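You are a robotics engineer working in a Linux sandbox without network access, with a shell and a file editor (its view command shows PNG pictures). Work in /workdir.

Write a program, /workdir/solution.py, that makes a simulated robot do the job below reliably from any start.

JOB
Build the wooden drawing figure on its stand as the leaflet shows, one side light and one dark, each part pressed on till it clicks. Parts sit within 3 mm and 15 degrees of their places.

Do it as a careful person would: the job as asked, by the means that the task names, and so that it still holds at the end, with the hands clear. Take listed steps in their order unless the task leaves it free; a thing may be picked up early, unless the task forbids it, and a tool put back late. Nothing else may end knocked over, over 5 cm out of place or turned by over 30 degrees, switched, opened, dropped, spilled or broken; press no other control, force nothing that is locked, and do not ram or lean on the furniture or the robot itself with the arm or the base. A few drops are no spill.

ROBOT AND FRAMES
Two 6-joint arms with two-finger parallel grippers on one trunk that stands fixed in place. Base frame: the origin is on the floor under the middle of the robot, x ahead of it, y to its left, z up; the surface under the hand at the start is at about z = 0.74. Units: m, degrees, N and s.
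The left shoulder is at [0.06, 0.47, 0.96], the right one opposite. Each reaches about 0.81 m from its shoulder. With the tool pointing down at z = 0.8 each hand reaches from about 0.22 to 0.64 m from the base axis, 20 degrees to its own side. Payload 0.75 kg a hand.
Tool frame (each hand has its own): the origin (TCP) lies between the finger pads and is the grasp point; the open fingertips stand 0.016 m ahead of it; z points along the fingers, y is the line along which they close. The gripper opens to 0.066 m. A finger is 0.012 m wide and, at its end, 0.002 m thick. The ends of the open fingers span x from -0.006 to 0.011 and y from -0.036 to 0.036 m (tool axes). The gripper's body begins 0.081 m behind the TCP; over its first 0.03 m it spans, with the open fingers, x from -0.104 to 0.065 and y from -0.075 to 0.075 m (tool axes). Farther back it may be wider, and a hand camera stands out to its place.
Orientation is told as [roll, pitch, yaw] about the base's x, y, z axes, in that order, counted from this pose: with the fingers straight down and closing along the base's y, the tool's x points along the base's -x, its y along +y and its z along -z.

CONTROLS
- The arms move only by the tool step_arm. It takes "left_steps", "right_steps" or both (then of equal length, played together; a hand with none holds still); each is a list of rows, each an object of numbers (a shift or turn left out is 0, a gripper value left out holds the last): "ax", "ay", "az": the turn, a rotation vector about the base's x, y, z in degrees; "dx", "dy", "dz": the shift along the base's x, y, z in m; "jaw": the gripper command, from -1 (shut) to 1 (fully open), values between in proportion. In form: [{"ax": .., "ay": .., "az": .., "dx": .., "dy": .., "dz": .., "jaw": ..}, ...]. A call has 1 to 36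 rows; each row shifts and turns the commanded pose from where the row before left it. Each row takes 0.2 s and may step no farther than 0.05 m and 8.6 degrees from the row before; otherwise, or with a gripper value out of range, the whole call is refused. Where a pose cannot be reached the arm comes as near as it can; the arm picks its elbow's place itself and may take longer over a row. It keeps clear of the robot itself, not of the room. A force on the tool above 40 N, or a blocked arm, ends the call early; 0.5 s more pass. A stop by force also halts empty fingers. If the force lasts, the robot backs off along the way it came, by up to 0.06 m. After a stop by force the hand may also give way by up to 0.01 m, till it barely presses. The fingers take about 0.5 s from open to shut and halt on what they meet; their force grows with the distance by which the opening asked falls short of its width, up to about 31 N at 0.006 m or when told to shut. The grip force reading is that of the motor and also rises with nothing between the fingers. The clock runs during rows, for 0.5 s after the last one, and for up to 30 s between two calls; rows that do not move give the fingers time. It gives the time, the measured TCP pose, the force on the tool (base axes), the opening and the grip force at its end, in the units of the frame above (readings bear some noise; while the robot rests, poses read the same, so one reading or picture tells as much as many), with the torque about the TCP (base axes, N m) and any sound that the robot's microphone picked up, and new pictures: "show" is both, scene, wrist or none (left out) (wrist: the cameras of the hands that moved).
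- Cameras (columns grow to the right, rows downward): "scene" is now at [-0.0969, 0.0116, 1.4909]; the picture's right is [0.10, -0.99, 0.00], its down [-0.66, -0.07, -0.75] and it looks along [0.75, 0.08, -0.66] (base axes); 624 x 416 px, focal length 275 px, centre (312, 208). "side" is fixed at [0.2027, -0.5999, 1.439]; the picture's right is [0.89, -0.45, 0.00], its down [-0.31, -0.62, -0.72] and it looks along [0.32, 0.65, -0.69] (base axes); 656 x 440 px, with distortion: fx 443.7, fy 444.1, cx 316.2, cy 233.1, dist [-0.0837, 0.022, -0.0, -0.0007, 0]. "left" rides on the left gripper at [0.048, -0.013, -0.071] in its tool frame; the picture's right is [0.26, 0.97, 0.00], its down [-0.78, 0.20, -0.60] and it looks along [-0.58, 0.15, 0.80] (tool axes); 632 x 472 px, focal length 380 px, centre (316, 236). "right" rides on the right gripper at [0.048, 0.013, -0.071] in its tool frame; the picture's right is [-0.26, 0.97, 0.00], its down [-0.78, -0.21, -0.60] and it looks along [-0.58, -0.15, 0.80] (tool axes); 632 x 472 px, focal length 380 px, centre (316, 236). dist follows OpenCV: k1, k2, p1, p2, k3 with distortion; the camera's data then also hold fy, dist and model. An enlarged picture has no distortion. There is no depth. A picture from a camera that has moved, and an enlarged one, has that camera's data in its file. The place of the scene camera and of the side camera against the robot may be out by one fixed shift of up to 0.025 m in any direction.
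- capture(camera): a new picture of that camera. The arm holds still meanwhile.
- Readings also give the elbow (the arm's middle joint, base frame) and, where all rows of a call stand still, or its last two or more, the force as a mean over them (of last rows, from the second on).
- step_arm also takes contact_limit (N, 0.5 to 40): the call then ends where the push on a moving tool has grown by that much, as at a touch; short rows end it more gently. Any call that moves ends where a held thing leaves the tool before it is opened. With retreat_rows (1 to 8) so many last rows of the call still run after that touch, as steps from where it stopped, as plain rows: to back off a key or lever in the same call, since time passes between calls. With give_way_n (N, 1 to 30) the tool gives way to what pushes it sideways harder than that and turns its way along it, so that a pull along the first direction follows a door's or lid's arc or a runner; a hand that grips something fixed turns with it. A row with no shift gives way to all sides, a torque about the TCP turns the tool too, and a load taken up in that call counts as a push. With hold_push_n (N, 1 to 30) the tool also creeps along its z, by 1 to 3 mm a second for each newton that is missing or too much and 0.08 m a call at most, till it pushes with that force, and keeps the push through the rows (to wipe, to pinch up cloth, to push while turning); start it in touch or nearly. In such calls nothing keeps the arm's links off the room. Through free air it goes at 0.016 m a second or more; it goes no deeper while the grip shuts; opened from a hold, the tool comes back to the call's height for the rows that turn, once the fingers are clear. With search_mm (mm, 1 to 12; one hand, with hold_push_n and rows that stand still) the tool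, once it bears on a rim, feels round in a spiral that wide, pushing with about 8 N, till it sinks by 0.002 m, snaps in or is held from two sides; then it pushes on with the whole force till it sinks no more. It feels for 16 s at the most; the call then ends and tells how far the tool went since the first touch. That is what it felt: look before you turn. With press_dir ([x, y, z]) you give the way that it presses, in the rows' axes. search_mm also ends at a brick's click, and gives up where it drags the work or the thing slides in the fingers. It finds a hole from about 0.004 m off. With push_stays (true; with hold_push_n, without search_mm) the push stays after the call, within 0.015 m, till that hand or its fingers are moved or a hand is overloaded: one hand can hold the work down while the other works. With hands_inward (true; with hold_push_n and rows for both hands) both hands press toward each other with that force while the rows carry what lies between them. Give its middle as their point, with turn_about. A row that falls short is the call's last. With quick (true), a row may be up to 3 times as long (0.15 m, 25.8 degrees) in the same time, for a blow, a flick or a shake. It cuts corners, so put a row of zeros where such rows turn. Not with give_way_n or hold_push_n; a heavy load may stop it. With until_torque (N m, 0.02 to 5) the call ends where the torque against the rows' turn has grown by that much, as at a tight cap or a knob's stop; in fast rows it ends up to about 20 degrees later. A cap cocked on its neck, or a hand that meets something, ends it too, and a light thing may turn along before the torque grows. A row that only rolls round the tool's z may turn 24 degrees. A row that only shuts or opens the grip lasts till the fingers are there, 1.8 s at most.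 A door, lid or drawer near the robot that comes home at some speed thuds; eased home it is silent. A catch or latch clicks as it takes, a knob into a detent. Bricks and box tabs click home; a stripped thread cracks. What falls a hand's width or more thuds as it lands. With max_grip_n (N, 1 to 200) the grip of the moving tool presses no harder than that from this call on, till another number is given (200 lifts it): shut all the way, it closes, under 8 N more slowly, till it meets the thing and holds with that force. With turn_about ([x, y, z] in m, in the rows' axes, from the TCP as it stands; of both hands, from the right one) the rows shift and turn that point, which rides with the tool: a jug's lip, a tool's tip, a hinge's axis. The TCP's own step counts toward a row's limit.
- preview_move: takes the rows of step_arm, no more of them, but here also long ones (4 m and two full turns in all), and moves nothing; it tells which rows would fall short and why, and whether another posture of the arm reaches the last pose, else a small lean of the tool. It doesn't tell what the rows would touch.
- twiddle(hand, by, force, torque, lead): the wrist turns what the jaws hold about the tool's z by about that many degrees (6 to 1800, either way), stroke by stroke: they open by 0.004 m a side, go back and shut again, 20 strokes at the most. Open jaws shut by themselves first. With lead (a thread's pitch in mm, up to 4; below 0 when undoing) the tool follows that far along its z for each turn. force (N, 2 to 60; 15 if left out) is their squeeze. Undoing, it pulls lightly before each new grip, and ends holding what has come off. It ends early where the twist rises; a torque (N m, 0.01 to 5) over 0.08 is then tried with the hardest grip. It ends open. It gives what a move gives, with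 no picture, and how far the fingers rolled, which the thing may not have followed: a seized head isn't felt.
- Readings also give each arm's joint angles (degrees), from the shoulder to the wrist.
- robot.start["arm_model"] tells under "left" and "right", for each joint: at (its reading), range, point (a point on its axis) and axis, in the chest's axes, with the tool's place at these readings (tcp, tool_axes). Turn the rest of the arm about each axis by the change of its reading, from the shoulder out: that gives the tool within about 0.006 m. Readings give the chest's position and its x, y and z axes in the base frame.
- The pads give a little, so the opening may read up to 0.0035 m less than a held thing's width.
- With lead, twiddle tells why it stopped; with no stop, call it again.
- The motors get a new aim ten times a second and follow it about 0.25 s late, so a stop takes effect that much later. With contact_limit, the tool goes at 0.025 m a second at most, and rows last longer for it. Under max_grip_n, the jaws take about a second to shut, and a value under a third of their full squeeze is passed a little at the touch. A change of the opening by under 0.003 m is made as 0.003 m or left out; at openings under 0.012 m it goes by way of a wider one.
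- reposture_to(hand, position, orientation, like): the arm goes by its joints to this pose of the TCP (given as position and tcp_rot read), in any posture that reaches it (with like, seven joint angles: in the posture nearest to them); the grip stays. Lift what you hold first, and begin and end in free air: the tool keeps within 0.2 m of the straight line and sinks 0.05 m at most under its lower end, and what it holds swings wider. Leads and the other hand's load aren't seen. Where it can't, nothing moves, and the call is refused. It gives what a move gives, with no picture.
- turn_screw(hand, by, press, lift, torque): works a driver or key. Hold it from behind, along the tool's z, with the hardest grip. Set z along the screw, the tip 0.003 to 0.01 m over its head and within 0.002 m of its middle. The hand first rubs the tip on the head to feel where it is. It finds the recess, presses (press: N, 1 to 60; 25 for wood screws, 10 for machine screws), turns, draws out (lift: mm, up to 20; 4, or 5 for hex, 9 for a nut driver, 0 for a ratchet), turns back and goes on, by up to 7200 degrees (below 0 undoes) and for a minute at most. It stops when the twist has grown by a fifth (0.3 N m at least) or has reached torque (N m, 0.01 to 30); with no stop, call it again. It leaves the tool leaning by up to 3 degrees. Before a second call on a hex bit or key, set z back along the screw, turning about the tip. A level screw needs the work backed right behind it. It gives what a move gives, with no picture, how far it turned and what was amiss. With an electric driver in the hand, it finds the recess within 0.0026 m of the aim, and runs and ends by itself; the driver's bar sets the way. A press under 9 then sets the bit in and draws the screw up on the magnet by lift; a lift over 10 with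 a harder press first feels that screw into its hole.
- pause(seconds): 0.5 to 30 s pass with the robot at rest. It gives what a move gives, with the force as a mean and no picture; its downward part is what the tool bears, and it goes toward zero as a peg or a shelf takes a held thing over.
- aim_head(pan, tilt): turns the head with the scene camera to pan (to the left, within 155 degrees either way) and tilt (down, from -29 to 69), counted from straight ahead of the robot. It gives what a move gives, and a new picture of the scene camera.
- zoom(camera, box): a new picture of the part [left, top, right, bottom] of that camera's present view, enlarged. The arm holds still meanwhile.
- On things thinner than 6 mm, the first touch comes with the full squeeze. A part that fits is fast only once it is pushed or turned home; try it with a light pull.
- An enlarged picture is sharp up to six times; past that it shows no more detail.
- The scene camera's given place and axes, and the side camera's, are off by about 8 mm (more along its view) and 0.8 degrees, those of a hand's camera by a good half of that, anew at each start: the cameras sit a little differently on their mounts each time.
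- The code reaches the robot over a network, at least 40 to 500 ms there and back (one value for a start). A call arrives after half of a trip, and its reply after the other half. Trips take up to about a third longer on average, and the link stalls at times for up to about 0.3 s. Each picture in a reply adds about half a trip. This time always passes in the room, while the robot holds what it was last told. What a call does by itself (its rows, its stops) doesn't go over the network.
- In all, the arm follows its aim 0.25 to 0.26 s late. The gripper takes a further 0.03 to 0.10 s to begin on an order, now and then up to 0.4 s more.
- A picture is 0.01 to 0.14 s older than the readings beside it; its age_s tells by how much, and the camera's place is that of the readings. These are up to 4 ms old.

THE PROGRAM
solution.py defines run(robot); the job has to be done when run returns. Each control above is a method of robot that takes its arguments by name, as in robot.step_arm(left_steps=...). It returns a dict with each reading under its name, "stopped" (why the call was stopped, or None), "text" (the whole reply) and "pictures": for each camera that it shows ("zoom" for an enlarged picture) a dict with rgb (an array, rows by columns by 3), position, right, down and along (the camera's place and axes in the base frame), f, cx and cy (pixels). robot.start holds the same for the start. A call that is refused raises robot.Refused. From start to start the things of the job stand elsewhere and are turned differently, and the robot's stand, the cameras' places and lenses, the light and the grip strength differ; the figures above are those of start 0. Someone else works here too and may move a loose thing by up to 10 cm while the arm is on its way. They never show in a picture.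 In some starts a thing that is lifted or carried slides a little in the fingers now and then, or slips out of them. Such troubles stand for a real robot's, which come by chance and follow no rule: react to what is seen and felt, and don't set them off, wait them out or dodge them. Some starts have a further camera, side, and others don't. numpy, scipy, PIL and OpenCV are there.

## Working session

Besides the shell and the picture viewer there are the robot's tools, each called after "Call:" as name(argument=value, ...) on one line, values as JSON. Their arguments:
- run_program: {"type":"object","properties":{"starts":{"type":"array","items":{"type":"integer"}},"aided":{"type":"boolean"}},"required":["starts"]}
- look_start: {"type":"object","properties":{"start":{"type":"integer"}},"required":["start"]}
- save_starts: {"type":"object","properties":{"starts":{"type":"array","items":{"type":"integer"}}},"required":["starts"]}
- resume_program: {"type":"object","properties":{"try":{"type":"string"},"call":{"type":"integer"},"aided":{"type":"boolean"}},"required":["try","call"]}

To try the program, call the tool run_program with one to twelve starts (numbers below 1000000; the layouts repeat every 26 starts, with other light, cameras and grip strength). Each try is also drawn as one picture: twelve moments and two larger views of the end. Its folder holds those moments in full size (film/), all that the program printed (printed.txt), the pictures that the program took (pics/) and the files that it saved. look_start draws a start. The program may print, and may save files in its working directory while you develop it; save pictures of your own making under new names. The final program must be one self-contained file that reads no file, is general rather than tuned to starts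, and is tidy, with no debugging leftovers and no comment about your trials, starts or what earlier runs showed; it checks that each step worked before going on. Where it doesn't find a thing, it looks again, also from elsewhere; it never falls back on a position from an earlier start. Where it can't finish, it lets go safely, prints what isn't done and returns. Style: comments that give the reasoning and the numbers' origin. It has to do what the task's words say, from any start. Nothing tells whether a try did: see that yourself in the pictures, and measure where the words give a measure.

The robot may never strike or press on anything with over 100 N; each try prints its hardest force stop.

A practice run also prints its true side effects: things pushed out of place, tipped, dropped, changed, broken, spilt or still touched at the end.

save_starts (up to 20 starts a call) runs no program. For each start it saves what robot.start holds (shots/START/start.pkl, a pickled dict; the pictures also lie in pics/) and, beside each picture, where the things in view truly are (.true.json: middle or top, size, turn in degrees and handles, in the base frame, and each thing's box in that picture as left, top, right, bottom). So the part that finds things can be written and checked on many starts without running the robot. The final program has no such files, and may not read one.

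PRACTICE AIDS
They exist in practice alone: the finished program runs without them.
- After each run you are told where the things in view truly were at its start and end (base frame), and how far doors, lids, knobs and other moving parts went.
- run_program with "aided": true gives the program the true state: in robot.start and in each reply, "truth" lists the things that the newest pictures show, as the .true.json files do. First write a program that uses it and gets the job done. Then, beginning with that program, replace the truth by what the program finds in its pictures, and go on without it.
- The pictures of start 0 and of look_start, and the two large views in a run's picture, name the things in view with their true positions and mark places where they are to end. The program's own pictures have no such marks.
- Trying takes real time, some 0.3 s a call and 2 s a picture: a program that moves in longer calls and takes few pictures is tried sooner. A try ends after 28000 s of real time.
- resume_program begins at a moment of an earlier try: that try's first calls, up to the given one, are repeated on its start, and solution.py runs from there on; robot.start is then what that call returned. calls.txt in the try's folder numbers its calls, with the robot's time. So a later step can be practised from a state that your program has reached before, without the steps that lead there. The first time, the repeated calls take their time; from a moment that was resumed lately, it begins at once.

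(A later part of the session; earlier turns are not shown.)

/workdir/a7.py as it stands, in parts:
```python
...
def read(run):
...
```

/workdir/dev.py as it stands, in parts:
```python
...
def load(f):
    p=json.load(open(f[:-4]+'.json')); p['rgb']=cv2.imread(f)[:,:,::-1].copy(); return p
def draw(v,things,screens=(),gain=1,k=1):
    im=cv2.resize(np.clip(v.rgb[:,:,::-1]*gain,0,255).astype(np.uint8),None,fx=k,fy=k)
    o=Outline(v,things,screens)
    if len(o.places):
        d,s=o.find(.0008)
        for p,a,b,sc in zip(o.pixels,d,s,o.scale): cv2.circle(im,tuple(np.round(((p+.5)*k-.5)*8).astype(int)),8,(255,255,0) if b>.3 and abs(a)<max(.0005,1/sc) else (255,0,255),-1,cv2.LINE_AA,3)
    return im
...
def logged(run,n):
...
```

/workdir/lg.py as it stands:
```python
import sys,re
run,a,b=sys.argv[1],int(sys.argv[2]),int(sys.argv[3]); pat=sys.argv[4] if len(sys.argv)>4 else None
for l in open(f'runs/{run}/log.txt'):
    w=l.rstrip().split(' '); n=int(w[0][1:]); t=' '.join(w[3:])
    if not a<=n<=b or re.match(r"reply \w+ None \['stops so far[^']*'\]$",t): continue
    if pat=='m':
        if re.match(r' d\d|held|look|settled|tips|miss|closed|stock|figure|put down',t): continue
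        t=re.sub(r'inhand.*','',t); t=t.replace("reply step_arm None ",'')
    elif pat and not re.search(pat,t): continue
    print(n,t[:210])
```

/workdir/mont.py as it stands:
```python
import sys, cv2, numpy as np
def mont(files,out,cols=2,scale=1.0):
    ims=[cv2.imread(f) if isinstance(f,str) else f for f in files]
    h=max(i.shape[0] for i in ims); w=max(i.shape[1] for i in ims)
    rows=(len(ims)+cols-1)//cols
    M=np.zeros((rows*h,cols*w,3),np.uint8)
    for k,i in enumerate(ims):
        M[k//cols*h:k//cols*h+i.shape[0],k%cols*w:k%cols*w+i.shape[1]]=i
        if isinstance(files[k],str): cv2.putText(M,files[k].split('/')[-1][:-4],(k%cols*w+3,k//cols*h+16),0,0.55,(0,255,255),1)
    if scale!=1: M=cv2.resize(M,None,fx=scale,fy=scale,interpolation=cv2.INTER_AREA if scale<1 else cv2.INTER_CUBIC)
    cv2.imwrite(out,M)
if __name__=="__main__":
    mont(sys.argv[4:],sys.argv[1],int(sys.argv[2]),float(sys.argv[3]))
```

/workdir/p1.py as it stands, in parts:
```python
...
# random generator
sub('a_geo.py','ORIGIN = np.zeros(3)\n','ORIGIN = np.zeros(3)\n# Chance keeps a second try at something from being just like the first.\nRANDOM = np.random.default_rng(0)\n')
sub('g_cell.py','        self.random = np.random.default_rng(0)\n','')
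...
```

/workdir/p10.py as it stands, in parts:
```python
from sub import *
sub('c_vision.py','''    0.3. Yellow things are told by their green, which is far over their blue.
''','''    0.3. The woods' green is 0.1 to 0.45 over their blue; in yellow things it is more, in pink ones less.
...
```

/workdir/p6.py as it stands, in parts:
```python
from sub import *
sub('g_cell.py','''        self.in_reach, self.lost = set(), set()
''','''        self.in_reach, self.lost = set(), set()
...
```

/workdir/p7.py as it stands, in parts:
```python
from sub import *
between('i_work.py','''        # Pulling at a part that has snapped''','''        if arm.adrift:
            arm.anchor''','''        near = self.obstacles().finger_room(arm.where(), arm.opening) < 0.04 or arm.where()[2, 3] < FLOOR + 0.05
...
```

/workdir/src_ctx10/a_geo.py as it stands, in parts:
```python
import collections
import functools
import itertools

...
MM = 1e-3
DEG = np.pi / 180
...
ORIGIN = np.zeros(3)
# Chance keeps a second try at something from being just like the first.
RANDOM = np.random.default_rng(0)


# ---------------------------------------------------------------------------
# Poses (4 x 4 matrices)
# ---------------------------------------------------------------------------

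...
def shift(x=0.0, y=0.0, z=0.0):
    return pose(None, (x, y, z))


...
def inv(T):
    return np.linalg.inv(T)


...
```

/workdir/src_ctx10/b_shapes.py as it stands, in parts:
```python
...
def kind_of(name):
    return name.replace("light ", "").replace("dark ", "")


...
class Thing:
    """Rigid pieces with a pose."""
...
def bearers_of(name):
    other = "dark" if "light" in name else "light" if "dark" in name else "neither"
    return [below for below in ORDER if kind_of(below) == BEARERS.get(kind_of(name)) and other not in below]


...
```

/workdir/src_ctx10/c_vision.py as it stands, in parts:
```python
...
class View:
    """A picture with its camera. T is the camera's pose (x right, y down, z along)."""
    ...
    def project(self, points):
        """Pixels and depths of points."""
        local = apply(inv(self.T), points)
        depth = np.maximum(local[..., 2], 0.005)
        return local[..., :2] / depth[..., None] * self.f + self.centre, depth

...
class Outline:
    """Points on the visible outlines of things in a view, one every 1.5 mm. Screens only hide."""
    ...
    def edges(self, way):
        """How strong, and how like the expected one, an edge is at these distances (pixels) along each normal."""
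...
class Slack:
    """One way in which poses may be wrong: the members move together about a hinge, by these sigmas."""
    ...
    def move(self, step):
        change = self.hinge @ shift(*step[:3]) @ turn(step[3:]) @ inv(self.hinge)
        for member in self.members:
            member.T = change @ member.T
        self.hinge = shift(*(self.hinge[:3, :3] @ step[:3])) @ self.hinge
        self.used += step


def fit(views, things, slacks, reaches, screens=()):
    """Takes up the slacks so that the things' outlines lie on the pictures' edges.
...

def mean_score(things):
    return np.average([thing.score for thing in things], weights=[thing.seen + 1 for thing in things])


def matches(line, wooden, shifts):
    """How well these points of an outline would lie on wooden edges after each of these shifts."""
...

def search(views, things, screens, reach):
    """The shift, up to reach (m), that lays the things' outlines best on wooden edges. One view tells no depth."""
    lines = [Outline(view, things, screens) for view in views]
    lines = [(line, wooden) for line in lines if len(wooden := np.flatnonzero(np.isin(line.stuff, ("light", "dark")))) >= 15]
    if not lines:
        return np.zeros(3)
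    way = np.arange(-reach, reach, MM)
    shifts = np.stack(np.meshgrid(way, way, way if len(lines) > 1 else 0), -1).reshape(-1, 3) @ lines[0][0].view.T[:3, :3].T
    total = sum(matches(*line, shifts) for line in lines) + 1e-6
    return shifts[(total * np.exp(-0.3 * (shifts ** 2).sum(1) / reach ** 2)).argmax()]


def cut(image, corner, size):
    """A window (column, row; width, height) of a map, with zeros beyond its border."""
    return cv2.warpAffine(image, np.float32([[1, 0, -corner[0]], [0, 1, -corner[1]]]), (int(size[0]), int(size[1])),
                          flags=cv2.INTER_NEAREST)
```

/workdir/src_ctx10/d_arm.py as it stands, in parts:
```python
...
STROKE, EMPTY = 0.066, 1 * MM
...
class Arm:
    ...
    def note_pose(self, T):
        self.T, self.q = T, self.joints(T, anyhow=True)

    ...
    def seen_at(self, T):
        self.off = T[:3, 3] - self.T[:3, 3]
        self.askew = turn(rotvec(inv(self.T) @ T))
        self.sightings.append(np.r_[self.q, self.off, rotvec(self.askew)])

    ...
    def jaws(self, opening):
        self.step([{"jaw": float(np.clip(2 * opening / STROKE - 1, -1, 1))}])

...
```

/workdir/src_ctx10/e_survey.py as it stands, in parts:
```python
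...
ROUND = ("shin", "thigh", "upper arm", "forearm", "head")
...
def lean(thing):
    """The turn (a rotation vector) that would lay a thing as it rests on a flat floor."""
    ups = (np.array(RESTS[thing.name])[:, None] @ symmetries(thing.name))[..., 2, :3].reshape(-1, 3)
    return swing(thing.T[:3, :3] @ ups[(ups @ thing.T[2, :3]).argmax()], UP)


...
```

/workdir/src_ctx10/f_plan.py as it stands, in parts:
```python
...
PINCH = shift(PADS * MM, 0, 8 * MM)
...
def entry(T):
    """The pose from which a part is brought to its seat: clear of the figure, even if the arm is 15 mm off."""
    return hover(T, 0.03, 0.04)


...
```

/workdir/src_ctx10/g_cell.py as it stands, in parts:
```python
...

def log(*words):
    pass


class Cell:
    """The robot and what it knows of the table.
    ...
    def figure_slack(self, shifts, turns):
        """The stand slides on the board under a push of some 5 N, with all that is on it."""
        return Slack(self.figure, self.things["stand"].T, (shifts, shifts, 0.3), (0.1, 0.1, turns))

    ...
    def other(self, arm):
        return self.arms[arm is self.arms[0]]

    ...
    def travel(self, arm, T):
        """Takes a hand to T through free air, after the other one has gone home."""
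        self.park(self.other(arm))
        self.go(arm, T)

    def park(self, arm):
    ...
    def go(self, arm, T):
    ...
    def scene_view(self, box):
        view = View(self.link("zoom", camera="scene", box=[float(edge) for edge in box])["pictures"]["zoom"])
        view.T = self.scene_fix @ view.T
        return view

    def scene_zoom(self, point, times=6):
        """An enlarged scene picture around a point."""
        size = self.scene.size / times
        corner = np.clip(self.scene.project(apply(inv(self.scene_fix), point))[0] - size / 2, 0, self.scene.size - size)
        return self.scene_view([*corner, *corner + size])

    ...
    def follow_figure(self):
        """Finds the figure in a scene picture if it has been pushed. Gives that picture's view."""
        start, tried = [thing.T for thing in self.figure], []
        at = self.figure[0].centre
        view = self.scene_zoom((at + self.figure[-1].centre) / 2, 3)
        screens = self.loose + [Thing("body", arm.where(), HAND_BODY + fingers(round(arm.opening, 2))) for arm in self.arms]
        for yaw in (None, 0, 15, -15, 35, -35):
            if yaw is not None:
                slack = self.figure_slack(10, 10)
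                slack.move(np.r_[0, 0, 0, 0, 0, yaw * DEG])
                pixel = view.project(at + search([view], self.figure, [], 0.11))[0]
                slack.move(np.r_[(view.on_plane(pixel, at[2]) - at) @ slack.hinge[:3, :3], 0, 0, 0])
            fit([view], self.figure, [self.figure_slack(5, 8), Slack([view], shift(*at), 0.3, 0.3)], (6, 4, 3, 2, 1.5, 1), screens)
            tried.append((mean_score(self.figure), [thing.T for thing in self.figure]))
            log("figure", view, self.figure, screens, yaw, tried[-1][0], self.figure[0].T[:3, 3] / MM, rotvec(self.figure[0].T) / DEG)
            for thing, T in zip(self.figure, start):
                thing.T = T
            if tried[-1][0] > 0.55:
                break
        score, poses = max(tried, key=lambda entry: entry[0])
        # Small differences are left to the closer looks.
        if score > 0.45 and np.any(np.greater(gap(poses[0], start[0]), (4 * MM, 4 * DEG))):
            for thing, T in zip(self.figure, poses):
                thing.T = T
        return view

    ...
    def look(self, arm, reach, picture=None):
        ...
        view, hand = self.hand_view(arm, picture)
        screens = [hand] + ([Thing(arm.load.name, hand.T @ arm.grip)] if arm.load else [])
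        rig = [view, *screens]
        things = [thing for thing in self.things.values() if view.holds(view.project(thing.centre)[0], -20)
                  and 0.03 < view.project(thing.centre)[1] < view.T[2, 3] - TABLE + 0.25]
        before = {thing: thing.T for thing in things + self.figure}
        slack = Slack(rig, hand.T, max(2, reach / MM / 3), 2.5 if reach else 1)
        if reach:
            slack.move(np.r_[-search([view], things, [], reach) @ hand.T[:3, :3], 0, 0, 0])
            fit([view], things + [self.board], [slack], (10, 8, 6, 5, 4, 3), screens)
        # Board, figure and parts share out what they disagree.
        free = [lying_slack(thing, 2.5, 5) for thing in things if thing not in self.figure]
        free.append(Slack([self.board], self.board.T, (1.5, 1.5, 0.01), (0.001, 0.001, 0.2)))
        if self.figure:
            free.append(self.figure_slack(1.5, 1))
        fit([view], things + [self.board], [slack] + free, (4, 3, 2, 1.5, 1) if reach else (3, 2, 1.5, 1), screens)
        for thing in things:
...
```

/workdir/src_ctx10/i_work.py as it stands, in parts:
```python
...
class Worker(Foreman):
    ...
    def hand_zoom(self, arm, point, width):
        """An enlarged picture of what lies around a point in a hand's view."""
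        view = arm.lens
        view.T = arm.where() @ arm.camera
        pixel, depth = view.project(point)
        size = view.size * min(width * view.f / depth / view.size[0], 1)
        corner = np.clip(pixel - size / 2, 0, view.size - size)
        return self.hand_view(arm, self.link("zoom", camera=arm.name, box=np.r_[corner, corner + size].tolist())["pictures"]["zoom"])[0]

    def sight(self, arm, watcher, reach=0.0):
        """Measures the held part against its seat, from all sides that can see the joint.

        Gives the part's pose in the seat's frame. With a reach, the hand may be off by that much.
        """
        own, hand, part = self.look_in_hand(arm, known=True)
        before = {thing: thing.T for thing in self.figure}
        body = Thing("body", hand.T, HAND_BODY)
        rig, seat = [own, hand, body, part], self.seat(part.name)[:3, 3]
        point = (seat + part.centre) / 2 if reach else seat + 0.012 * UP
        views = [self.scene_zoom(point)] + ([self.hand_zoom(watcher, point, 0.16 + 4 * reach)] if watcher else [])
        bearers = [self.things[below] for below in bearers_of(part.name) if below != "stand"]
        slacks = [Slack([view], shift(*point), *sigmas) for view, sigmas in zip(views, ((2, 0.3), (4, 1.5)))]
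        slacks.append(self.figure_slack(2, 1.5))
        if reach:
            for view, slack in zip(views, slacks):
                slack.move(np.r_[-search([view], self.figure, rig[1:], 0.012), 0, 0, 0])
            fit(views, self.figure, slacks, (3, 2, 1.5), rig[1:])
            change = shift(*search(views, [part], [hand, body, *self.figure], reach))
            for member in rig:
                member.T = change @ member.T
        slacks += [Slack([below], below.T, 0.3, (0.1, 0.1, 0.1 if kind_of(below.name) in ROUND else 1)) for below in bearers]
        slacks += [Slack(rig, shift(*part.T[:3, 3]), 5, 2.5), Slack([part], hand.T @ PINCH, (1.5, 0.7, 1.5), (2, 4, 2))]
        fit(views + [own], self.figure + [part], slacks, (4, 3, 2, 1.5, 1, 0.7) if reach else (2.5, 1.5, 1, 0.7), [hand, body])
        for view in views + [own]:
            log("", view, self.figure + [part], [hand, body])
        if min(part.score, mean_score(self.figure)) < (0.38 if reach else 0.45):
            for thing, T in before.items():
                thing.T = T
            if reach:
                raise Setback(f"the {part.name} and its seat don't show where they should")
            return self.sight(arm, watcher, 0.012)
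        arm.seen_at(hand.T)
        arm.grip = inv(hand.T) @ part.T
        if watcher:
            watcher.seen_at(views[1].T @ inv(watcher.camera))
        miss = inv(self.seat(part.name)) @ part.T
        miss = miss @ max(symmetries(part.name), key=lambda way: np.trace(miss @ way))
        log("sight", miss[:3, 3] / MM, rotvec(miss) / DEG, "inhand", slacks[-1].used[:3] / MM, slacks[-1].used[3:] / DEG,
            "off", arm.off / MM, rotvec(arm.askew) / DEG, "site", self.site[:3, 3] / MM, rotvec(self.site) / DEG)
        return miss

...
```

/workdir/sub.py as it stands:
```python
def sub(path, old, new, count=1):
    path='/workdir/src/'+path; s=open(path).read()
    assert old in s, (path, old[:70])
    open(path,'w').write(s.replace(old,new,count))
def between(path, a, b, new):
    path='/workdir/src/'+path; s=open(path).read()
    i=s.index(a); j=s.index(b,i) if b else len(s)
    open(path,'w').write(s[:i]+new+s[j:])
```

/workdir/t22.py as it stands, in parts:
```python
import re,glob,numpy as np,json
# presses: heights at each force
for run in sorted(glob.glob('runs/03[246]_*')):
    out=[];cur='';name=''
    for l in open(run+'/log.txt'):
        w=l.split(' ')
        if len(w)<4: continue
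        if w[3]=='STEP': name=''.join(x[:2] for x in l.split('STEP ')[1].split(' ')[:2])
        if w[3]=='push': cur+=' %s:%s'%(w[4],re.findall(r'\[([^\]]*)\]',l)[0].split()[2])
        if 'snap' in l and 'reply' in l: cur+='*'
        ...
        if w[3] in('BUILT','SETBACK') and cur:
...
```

```bash
cd /workdir && cat > p40.py <<'E'
from sub import *
sub('a_geo.py','import collections\n','import collections\nimport copy\n')
sub('c_vision.py','        self.used += step\n','        self.used = self.used + step\n')
sub('c_vision.py','''def mean_score(things):''','''def fit_or_search(views, things, slacks, reaches, screens, clues, reach):
    """Fits as things stand, and again after shifting the first slack's members to where the clues (things) show best.

    A search may be misled by look-alikes, and a fit by edges nearby; the one with more outline on edges is kept.
    """
    found = search(views, clues, [*screens, *(thing for thing in things if thing not in clues)], slacks[0].members, reach)
    members, tried = [*things, *(member for slack in slacks for member in slack.members)], []
    start = [vars(member).copy() for member in members]
    for first in [ORIGIN] + [found] * int(np.linalg.norm(found) > 1.5 * MM):
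        for member, state in zip(members, start):
            vars(member).update(state)
        fresh = [copy.copy(slack) for slack in slacks]
        fresh[0].move(np.r_[first @ fresh[0].hinge[:3, :3], 0, 0, 0])
        fit(views, things, fresh, reaches, screens)
        tried.append((sum((thing.score - 0.3) * thing.seen for thing in things), [vars(member).copy() for member in members]))
    log("hypotheses", found / MM, *[entry[0] for entry in tried])
    for member, state in zip(members, max(tried, key=lambda entry: entry[0])[1]):
        vars(member).update(state)


def mean_score(things):''')
between('c_vision.py','def search(views','def cut(','''def search(views, things, screens, members, reach):
    """The shift of the members (things and views), up to reach, that lays outlines best on wooden edges. One view tells no depth."""
    lines = []
    for view in views:
        moving = [thing for thing in things if (thing in members) != (view in members)]
        line = Outline(view, moving, [*screens, *(thing for thing in things if thing not in moving)])
        if len(wooden := np.flatnonzero(np.isin(line.stuff, ("light", "dark")))) >= 15:
            lines.append((line, wooden, -1 if view in members else 1))
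    if not lines:
        return ORIGIN
    way = np.arange(-reach, reach, MM)
    shifts = np.stack(np.meshgrid(way, way, way if len(lines) > 1 else 0), -1).reshape(-1, 3) @ lines[0][0].view.T[:3, :3].T
    total = sum(matches(line, wooden, sign * shifts) for line, wooden, sign in lines) + 1e-6
    return shifts[(total * np.exp(-0.3 * (shifts ** 2).sum(1) / reach ** 2)).argmax()]


''')
sub('g_cell.py','search([view], self.figure, [], 0.11)','search([view], self.figure, [], self.figure, 0.11)')
sub('g_cell.py','-search([view], things, [], reach) @','search([view], things, [], rig, reach) @')
sub('g_cell.py','''def log(*words):
    pass


''','')
sub('a_geo.py','''RANDOM = np.random.default_rng(0)
''','''RANDOM = np.random.default_rng(0)


def log(*words):
    pass
''')
sub('i_work.py','''        self.go(arm, T)
        return bool(''','''        # Wide open, its fingers hide least.
        if arm.opening < STROKE - 3 * MM:
            arm.jaws(STROKE)
        self.go(arm, T)
        return bool(''')
sub('i_work.py','''"""An enlarged picture of what lies around a point in a hand's view."""''','''"""An enlarged picture of what lies around a point in a hand's view, and that hand."""''')
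sub('i_work.py','''["pictures"]["zoom"])[0]

    def sight''','''["pictures"]["zoom"])

    def sight''')
between('i_work.py','''        views = [self.scene_zoom(point)] + (''','''        for view in views + [own]:
            log''','''        eyes = [(self.scene_zoom(point),)] + ([self.hand_zoom(watcher, point, 0.16 + 4 * reach)] if watcher else [])
        views, screens = [eye[0] for eye in eyes], [hand, body, *eyes[-1][1:]]
        slacks = [Slack(eye, shift(*point), *sigmas) for eye, sigmas in zip(eyes, ((2, 0.3), (4, 1.5)))]
        if reach:
            for view, slack in zip(views, slacks):
                fit_or_search([view], self.figure, [slack, self.figure_slack(0.5, 1)], (3, 2, 1.5), [*screens, part], self.figure, 0.012)
        bearers = [self.things[below] for below in bearers_of(part.name)]
        slacks = [Slack(rig, shift(*part.T[:3, 3]), 5, 2.5), Slack([part], hand.T @ PINCH, (1.5, 0.7, 1.5), (2, 4, 2)),
                  self.figure_slack(2, 1.5), *slacks,
                  *(Slack([below], below.T, 0.3, (0.1, 0.1, 0.1 if kind_of(below.name) in ROUND else 1)) for below in bearers)]
        fit_or_search([*views, own], [*self.figure, part], slacks, (4, 3, 2, 1.5, 1, 0.7) if reach else (2.5, 1.5, 1, 0.7),
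                      screens, [*bearers, part], max(reach, 0.006))
''')
sub('i_work.py','log("", view, self.figure + [part], [hand, body])','log("", view, self.figure + [part], screens)')
sub('i_work.py','''"inhand", slacks[-1].used[:3] / MM, slacks[-1].used[3:] / DEG,
            "off"''','''"off"''')
E
python3 p40.py && sed -n '/    def sight/,/    def seated/p' src/i_work.py; python3 lg.py 036_start3 240 250 | cut -c1-120;  python3 lg.py 036_start13 154 163 | cut -c1-120; python3 lg.py 036_start37 187 196 | cut -c1-120; ls runs/036_start3/pics | sed -n 1,5p
```

```text
    def sight(self, arm, watcher, reach=0.0):
        """Measures the held part against its seat, from all sides that can see the joint.

        Gives the part's pose in the seat's frame. With a reach, the hand may be off by that much.
        """
        own, hand, part = self.look_in_hand(arm, known=True)
        before = {thing: thing.T for thing in self.figure}
        body = Thing("body", hand.T, HAND_BODY)
        rig, seat = [own, hand, body, part], self.seat(part.name)[:3, 3]
        point = (seat + part.centre) / 2 if reach else seat + 0.012 * UP
        eyes = [(self.scene_zoom(point),)] + ([self.hand_zoom(watcher, point, 0.16 + 4 * reach)] if watcher else [])
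        views, screens = [eye[0] for eye in eyes], [hand, body, *eyes[-1][1:]]
        slacks = [Slack(eye, shift(*point), *sigmas) for eye, sigmas in zip(eyes, ((2, 0.3), (4, 1.5)))]
        if reach:
            for view, slack in zip(views, slacks):
                fit_or_search([view], self.figure, [slack, self.figure_slack(0.5, 1)], (3, 2, 1.5), [*screens, part], self.figure, 0.012)
        bearers = [self.things[below] for below in bearers_of(part.name)]
        slacks = [Slack(rig, shift(*part.T[:3, 3]), 5, 2.5), Slack([part], hand.T @ PINCH, (1.5, 0.7, 1.5), (2, 4, 2)),
                  self.figure_slack(2, 1.5), *slacks,
                  *(Slack([below], below.T, 0.3, (0.1, 0.1, 0.1 if kind_of(below.name) in ROUND else 1)) for below in bearers)]
        fit_or_search([*views, own], [*self.figure, part], slacks, (4, 3, 2, 1.5, 1, 0.7) if reach else (2.5, 1.5, 1, 0.7),
                      screens, [*bearers, part], max(reach, 0.006))
        for view in views + [own]:
            log("", view, self.figure + [part], screens)
        if min(part.score, mean_score(self.figure)) < (0.38 if reach else 0.45):
            for thing, T in before.items():
                thing.T = T
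            if reach:
                raise Setback(f"the {part.name} and its seat don't show where they should")
            return self.sight(arm, watcher, 0.012)
        arm.seen_at(hand.T)
        arm.grip = inv(hand.T) @ part.T
        if watcher:
            watcher.seen_at(views[1].T @ inv(watcher.camera))
        miss = inv(self.seat(part.name)) @ part.T
        miss = miss @ max(symmetries(part.name), key=lambda way: np.trace(miss @ way))
        log("sight", miss[:3, 3] / MM, rotvec(miss) / DEG, "off", arm.off / MM, rotvec(arm.askew) / DEG, "site", self.site[:3, 3] / MM, rotvec(self.site) / DEG)
        return miss

    def seated(self, arm, height=0.0):
240 held d069 lifo:0.82 [-1.2 0.4 -0.1] [2.2 -0.4 -0.5] 16.80 1
241 figure d070 st:0.77 None 0.77 [427.8 -9.9 749.1] [0.0 -0.0 -89.8]
243 look left d071 he:0.91 st:0.86 lifa:0.69 bo:0.94 [7.0 -5.9 3.5] [-0.1 -1.8 1.2]
245 look right d072 dath:0.76 dash:0.88 st:0.87 dafa:0.76 bo:0.85 [5.2 -8.3 -4.2] [2.9 1.2 4.1]
246 held d073 lifo:0.77 [0.2 0.0 0.0] [-0.1 -0.0 -0.1] 16.80 1
248  d074 st:0.51 lifo:0.50
248  d075 st:0.51 lifo:0.50
248  d076 st:0.51 lifo:0.50
248 sight [5.0 -23.1 24.6] [1.1 -2.3 -2.2] inhand [0.0 0.1 0.0] [-0.2 -0.1 -0.3] off [11.3 -7.7 -25.3] [3.4 -2.8 0.8] si
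154 figure d043 st:0.87 None 0.87 [432.3 14.1 749.8] [-0.0 0.1 -91.5]
157 look left d044 he:0.90 st:0.87 [1.8 -5.4 -3.8] [-0.8 0.5 -3.2]
159 look right d045 daupar:0.58 hi:0.57 dafa:0.70 st:0.64 bo:0.91 [6.8 -14.0 -5.9] [2.6 1.7 1.9]
160 held d046 lifo:0.80 [0.3 -0.0 0.2] [0.1 0.5 -0.0] 16.70 1
162  d047 st:0.47 lifo:0.52
162  d048 st:0.47 lifo:0.52
162  d049 st:0.47 lifo:0.52
162 sight [13.9 -19.4 31.7] [0.3 -0.5 -3.8] inhand [0.1 -0.3 -0.3] [-0.4 -0.4 2.0] off [13.8 -9.1 -24.8] [3.0 -0.3 -2.7]
187 figure d052 st:0.83 None 0.83 [432.4 -5.9 749.0] [-0.0 -0.0 -90.4]
190 look left d053 ch:0.81 st:0.82 liupar:0.78 dafo:0.86 dafa:0.75 he:0.91 bo:0.90 [6.7 -5.5 -2.0] [-0.3 -1.4 -1.3]
192 look right d054 dash:0.63 daupar:0.69 ch:0.78 st:0.87 dafa:0.78 bo:0.87 [-12.1 -1.3 -6.7] [-0.4 2.7 -1.2]
193 held d055 lifo:0.67 [0.9 0.2 0.2] [-0.0 -0.6 -0.1] 16.30 1
195  d056 st:0.38 lifo:0.40
195  d057 st:0.38 lifo:0.40
195  d058 st:0.38 lifo:0.40
195 SETBACK the light foot and its seat don't show where they should
000_left.json
000_left.png
000_right.json
000_right.png
000_scene.json
```

```bash
cd /workdir && export OMP_NUM_THREADS=1 && python3 - <<'E'
from sub import *
sub('i_work.py','''                  self.figure_slack(2, 1.5), *slacks,
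                  *(Slack([below], below.T, 0.3, (0.1, 0.1, 0.1 if kind_of(below.name) in ROUND else 1)) for below in bearers)]
''','''                  self.figure_slack(2, 1.5), *slacks]
        slacks += [Slack([below], below.T, 0.3, (0.1, 0.1, 0.1 if kind_of(below.name) in ROUND else 1))
                   for below in bearers if below.name != "stand"]
''')
E
cat >> dev.py <<'E'

def picture_of(run,n):
    "the raw picture behind debug picture n"
    calls=pickle.load(open(f'/workdir/runs/{run}/d{n:03d}.pkl','rb'))[0]
    im=cv2.imread(f'/workdir/runs/{run}/d{n:03d}.jpg'); best=None
    for f in glob.glob(f'/workdir/runs/{run}/pics/*.png'):
        k=int(os.path.basename(f).split('_')[0])
        if not calls-6<=k<=calls+60: continue
        o=cv2.imread(f)
        if o.shape!=im.shape: continue
        e=np.abs(cv2.GaussianBlur(o,(0,0),.8).astype(int)-im).mean()
        if best is None or e<best[0]: best=e,f
    return load(best[1])
def noted(run,n): return pickle.load(open(f'/workdir/runs/{run}/d{n:03d}.pkl','rb'))
def last_state(run,call):
    k=max(k for k in (int(f[-8:-4]) for f in glob.glob(f'/workdir/runs/{run}/state*.pkl')) if k<=call)
    return state(run,k)
class Replay:
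    def __init__(s,pics): s.pics=list(pics); s.snaps=0
    def __call__(s,control,**k):
        p=s.pics.pop(0); return {'pictures':{n:p for n in ('zoom','left','right','scene')}}
def show(*w):
    out=[];w=list(w)
    while w:
        x=w.pop(0)
        if isinstance(x,View):
            t,s=w.pop(0),w.pop(0); SHOWN.append(draw(x,t,s)); out.append(' '.join('%s:%.2f'%(a.name[:2]+a.name.split()[-1][:2],a.score) for a in t if a.seen>10))
        elif isinstance(x,(float,np.floating)): out.append('%.2f'%x)
        elif isinstance(x,np.ndarray): out.append('['+' '.join('%.1f'%v for v in x.ravel())+']')
        else: out.append(str(x))
    print(*out)
SHOWN=[]
def sheet(path,ims,cols,k=.8):
    fs=[]
    for i,im in enumerate(ims): cv2.imwrite(f'/tmp/s{i}.png',im); fs.append(f'/tmp/s{i}.png')
    os.system(f'python3 /workdir/mont.py {path} {cols} {k} '+' '.join(fs))
E
cat > t23.py <<'E'
exec(open('dev.py').read())
def log(*w):
    if w[0] in('sight','hypotheses') : show(*w)
    elif w[0]=='': 
        t,s=w[2],w[3]; SHOWN.append(draw(w[1],t,s)); print('   part %.2f fig %.2f'%(t[-1].score,mean_score(t[:-1]))) if len(SHOWN)%3==0 else 0
def replay(run,held,side,reach,wlook,prev=None):
    call,vT,th,sc=noted(run,held); c=last_state(run,call)
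    arm=c.arms[side]; w=c.other(arm); name,pT=th[0]; hT=sc[0][1]
    if name in c.things: c.things.pop(name)
    arm.load=Thing(name,pT); arm.grip=inv(hT)@pT
    p=picture_of(run,held); arm.note_pose(View(p).T@inv(arm.mount)); arm.seen_at(hT)
    arm.opening=float([l for l in open(f'runs/{run}/log.txt') if ' held d%03d'%held in l][0].split()[-2])*MM
    _,wT,wth,wsc=noted(run,wlook); w.note_pose(View(picture_of(run,wlook)).T@inv(w.mount)); w.seen_at(wT@inv(w.camera))
    w.opening=OPEN*MM
    for n,T in wth+(noted(run,prev)[2] if prev else []):
        if n in c.things: c.things[n].T=T
    c.link=Replay([p,picture_of(run,held+1),picture_of(run,held+2)]*2)
    print(run,call,name); t=time.time()
    try: c.sight(arm,w,reach)
    except Setback as e: print(e)
    print('   %.1fs'%(time.time()-t))
OPEN=14
replay('036_start3',73,0,.024,72)
OPEN=40
replay('036_start13',46,0,.024,45)
replay('036_start37',55,0,.024,54)
replay('036_start54',404,0,0,399,403)
sheet('v/a.png',SHOWN,3,.62)
E
python3 t23.py
```

```text
036_start3 246 light foot
hypotheses [0.0 0.0 0.0] 575.71
hypotheses [-0.0 0.0 0.0] 252.78
hypotheses [-0.2 1.0 -0.1] 490.29
   part 0.82 fig 0.88
sight [1.9 -29.9 53.4] [0.1 0.5 -0.1] off [4.8 -5.4 3.8] [0.0 -1.9 1.4] site [426.6 -8.7 750.4] [0.4 -0.1 -89.9]
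   0.8s
036_start13 160 light foot
hypotheses [0.0 0.0 0.0] 2.76
hypotheses [0.8 -0.5 -0.2] 172.07
hypotheses [1.1 1.7 0.0] 456.22 456.40
   part 0.52 fig 0.78
sight [7.5 -30.7 53.3] [-0.2 1.9 -0.4] off [2.2 -3.8 -2.8] [-0.5 0.6 -2.9] site [431.5 14.7 750.8] [0.1 0.3 -91.4]
   1.2s
036_start37 193 light foot
hypotheses [0.0 0.0 0.0] 626.10
hypotheses [-0.2 0.1 -1.0] 85.88
hypotheses [0.5 0.9 -0.0] 254.66
   part 0.45 fig 0.61
sight [-3.4 -29.2 50.4] [0.8 1.1 0.8] off [5.8 -4.6 -1.4] [-0.2 -1.2 -1.3] site [432.4 -4.7 749.9] [0.2 -0.1 -90.4]
   0.8s
036_start54 1048 light hand
hypotheses [-1.1 -1.9 0.1] 170.60 192.66
   part 0.88 fig 0.63
sight [0.7 -2.1 12.7] [-0.4 -0.4 0.6] off [-0.3 -4.2 0.5] [0.0 -1.2 -2.3] site [434.8 2.0 752.0] [-0.4 0.1 -90.5]
   1.1s
```

View /workdir/v/a.png

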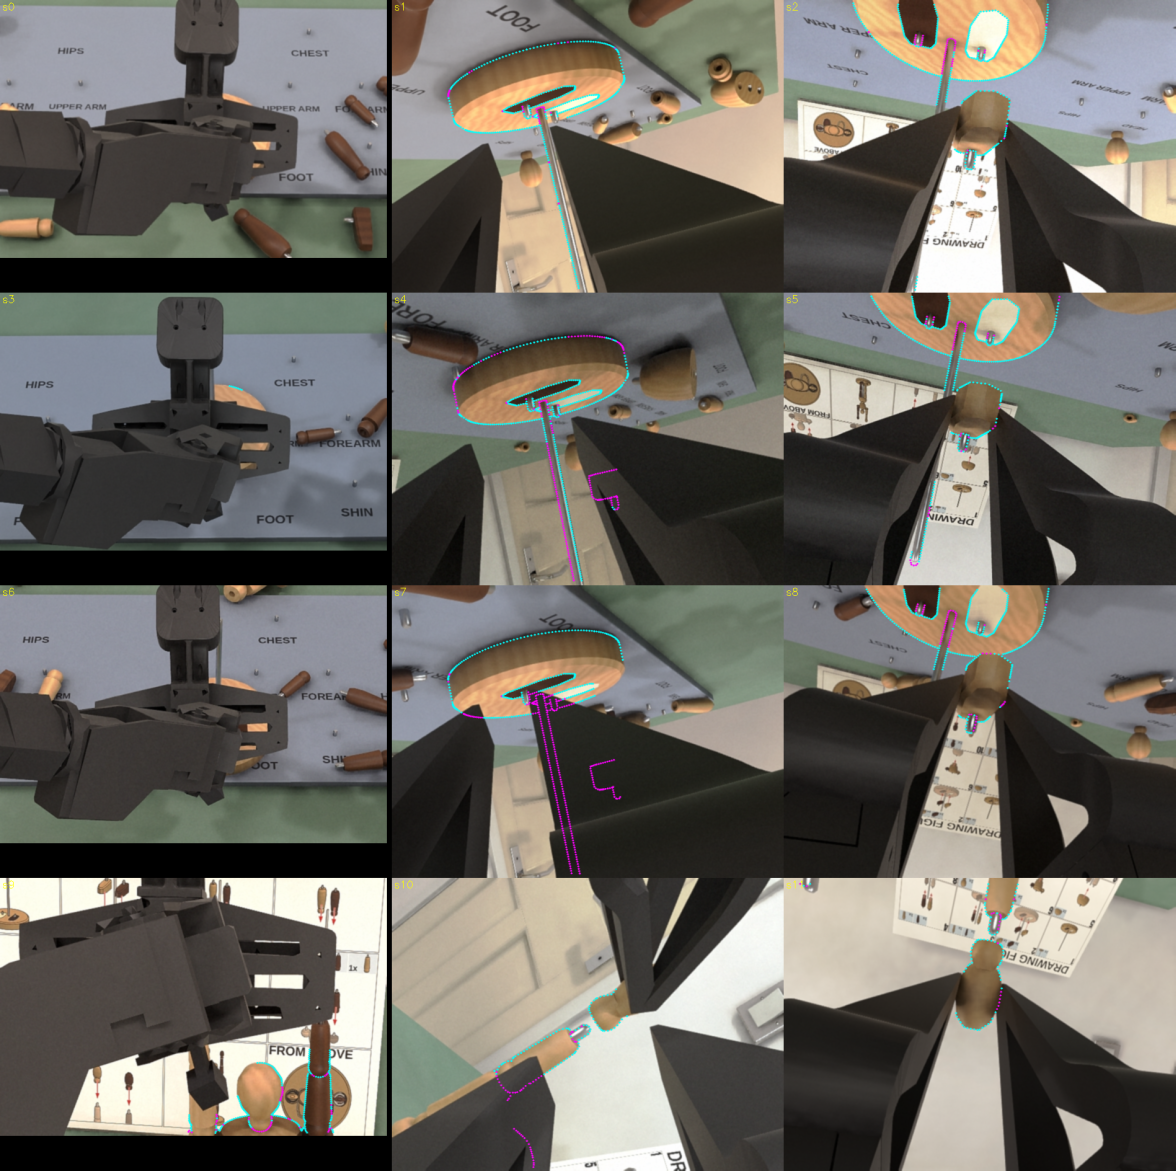

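```bash
cd /workdir && sed -i "s/if re.search(r' 6:\[4-9\]\\\\.',cur): out/if re.search(r' (12|15):| 9:[^*]*$',cur) or re.search(r':-[3-9]',cur): out/" t22.py && python3 t22.py | cut -c1-200
```

```text
032_start28
032_start30
032_start35
    lifo 3:0.7 6:0.1 9:-0.0 12:0.0 15:-0.0 s0.4* B
    lish 3:0.6 6:0.3 9:0.2 12:-2.8* 15:-12.6 B
    dash 3:0.4 6:-0.3 9:-0.4 12:-0.4* 15:-10.7 B
032_start37
034_start0
034_start28
034_start35
    daup 3:4.8 s0.1 3:-0.3 6:-0.5 9:-0.5 12:-0.6 15:-0.5 s-0.0 s0.0 3:-0.6 6:-0.7 9:-0.8 12:-0.8 15:-0.9 s0.0 s0.1 3:-0.7 6:-0.9 9:-0.9 12:-0.9 15:-1.0 S
034_start37
036_start13
    lifo 3:-4.8 6:-9.6 9:-17.1 12:-22.0 15:-22.1 S
    hile 3:0.9 6:0.9* 9:-0.9 B
036_start3
    lifo 3:-5.6 6:-12.5 9:-19.1 12:-26.5 15:-27.8 s-27.1 S
036_start37
    lifo 3:0.9 6:-0.3* 9:-0.4 B
036_start54
    dafo 3:0.5 s1.1 3:0.7 6:0.6 9:0.5 12:0.4* 15:0.0 s0.5 s1.0 3:-0.0 6:0.0* 9:-0.4 B
    dafo 3:0.6 s0.8 3:0.2 6:-0.0 9:-0.2 12:-3.4 15:-6.4 s1.0 s1.7 3:0.8* 6:-0.0 B
    liha 3:4.8 s6.5 3:7.0 6:7.0 9:-12.3 12:-12.4 15:-12.5 S
```

```bash
cd /workdir && python3 lg.py 036_start54 870 1010 'STEP|SETB|closed|stock|liha' | grep -v "doubtful \[\] MISSING" | cut -c1-150; grep -l . runs/036_start54/*.txt runs/036_start54/*.json 2>/dev/null | head; ls runs/036_start54/state* | tail -12 | tr '\n' ' '
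```

```text
895 STEP light hand left 10.95 True False [0.0 0.0] True [9.4 -0.2 -3.5] [3.5 -0.0 9.4]
899 look left d354 liha:0.94 bo:0.87 [3.7 2.7 -1.5] [-0.9 0.4 -1.7]
901 look left d355 liha:0.95 [3.3 2.8 -1.3] [-0.8 0.5 -1.7]
903 look left d356 liha:0.95 [3.3 2.8 -0.8] [-0.8 0.5 -1.7]
905 closed 5 8.00 16.82
908 look left d357 liha:0.52 bo:0.67 [3.3 1.0 -1.1] [0.5 1.6 -1.6]
908 stock doubtful ['light hand'] light hand:1.25 MISSING []
908 STEP light hand left 0.46 True False [0.0 0.0] False [-0.2 -7.7 -6.4] [0.1 6.4 -7.7]
911 look left d358 liha:0.13 [-0.5 3.1 -3.3] [-1.1 1.5 -0.9]
922 stock doubtful [] light hand:1.20 MISSING []
922 SETBACK no hand can take the light hand
959 SETBACK the light hand is not to be seen
970 stock doubtful [] light hand:1.22 MISSING []
970 STEP light hand left 8.50 False False [0.0 0.0] True [4.6 2.6 -8.5] [-7.3 -4.2 -5.3]
973 look left d376 liha:0.46 [6.6 2.2 -3.1] [-0.7 -0.6 0.3]
973 stock doubtful ['light hand'] light hand:1.43 MISSING []
1008 stock doubtful [] light hand:1.56 MISSING []
1008 STEP light hand left 15.10 True False [0.0 0.0] True [8.3 -0.0 -5.6] [5.6 0.0 8.3]
runs/036_start54/calls.txt
runs/036_start54/log.txt
runs/036_start54/printed.txt
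runs/036_start54/raw.txt
runs/036_start54/state0678.pkl runs/036_start54/state0701.pkl runs/036_start54/state0741.pkl runs/036_start54/state0786.pkl runs/036_start54/state0828.pkl runs/036_start54/state0895.pkl runs/036_start54/state0908.pkl runs/036_start54/state0911.pkl runs/036_start54/state0933.pkl runs/036_start54/state0970.pkl runs/036_start54/state0973.pkl runs/036_start54/state1017.pkl 
```

```bash
cd /workdir && export OMP_NUM_THREADS=1 && cat > t24.py <<'E'
exec(open('dev.py').read())
run='036_start54'; ims=[]
for n in (354,356,357,358,376,389,392,393):
    v,th,sc=logged(run,n); t=[Thing(a,T) for a,T in th if a=='light hand']
    im=draw(v,t,[]); p=v.project(t[0].centre)[0].astype(int)
    im=cv2.copyMakeBorder(im,120,120,120,120,0)[max(p[1],0):max(p[1],0)+240,max(p[0],0):max(p[0],0)+240]; ims.append(im)
    print(n,t[0].centre/MM,lean(t[0])/DEG,t[0].T[:3,2])
sheet('v/a.png',ims,4,1.5)
E
python3 t24.py
```

```text
354 [622.64 393.13 752.8 ] [  7.04 -34.67   0.  ] [-0.89  0.11  0.44]
356 [623.29 392.97 752.73] [  6.62 -34.31   0.  ] [-0.9   0.11  0.43]
357 [628.19 394.04 752.5 ] [  6.47 -33.26   0.  ] [-0.9   0.12  0.41]
358 [631.57 395.33 758.  ] [-0.  0.  0.] [-0. -0.  1.]
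376 [637.77 401.16 748.33] [-12.84  -9.13   0.  ] [ 0.94 -0.11 -0.32]
389 [630.8  400.77 750.68] [-34.92 -14.13   0.  ] [-0.93  0.26  0.28]
392 [629.09 402.66 750.32] [-36.69 -10.94   0.  ] [-0.92  0.29  0.25]
393 [630.74 407.25 749.64] [ 14.86 -23.11   0.  ] [-0.96  0.2   0.21]
```

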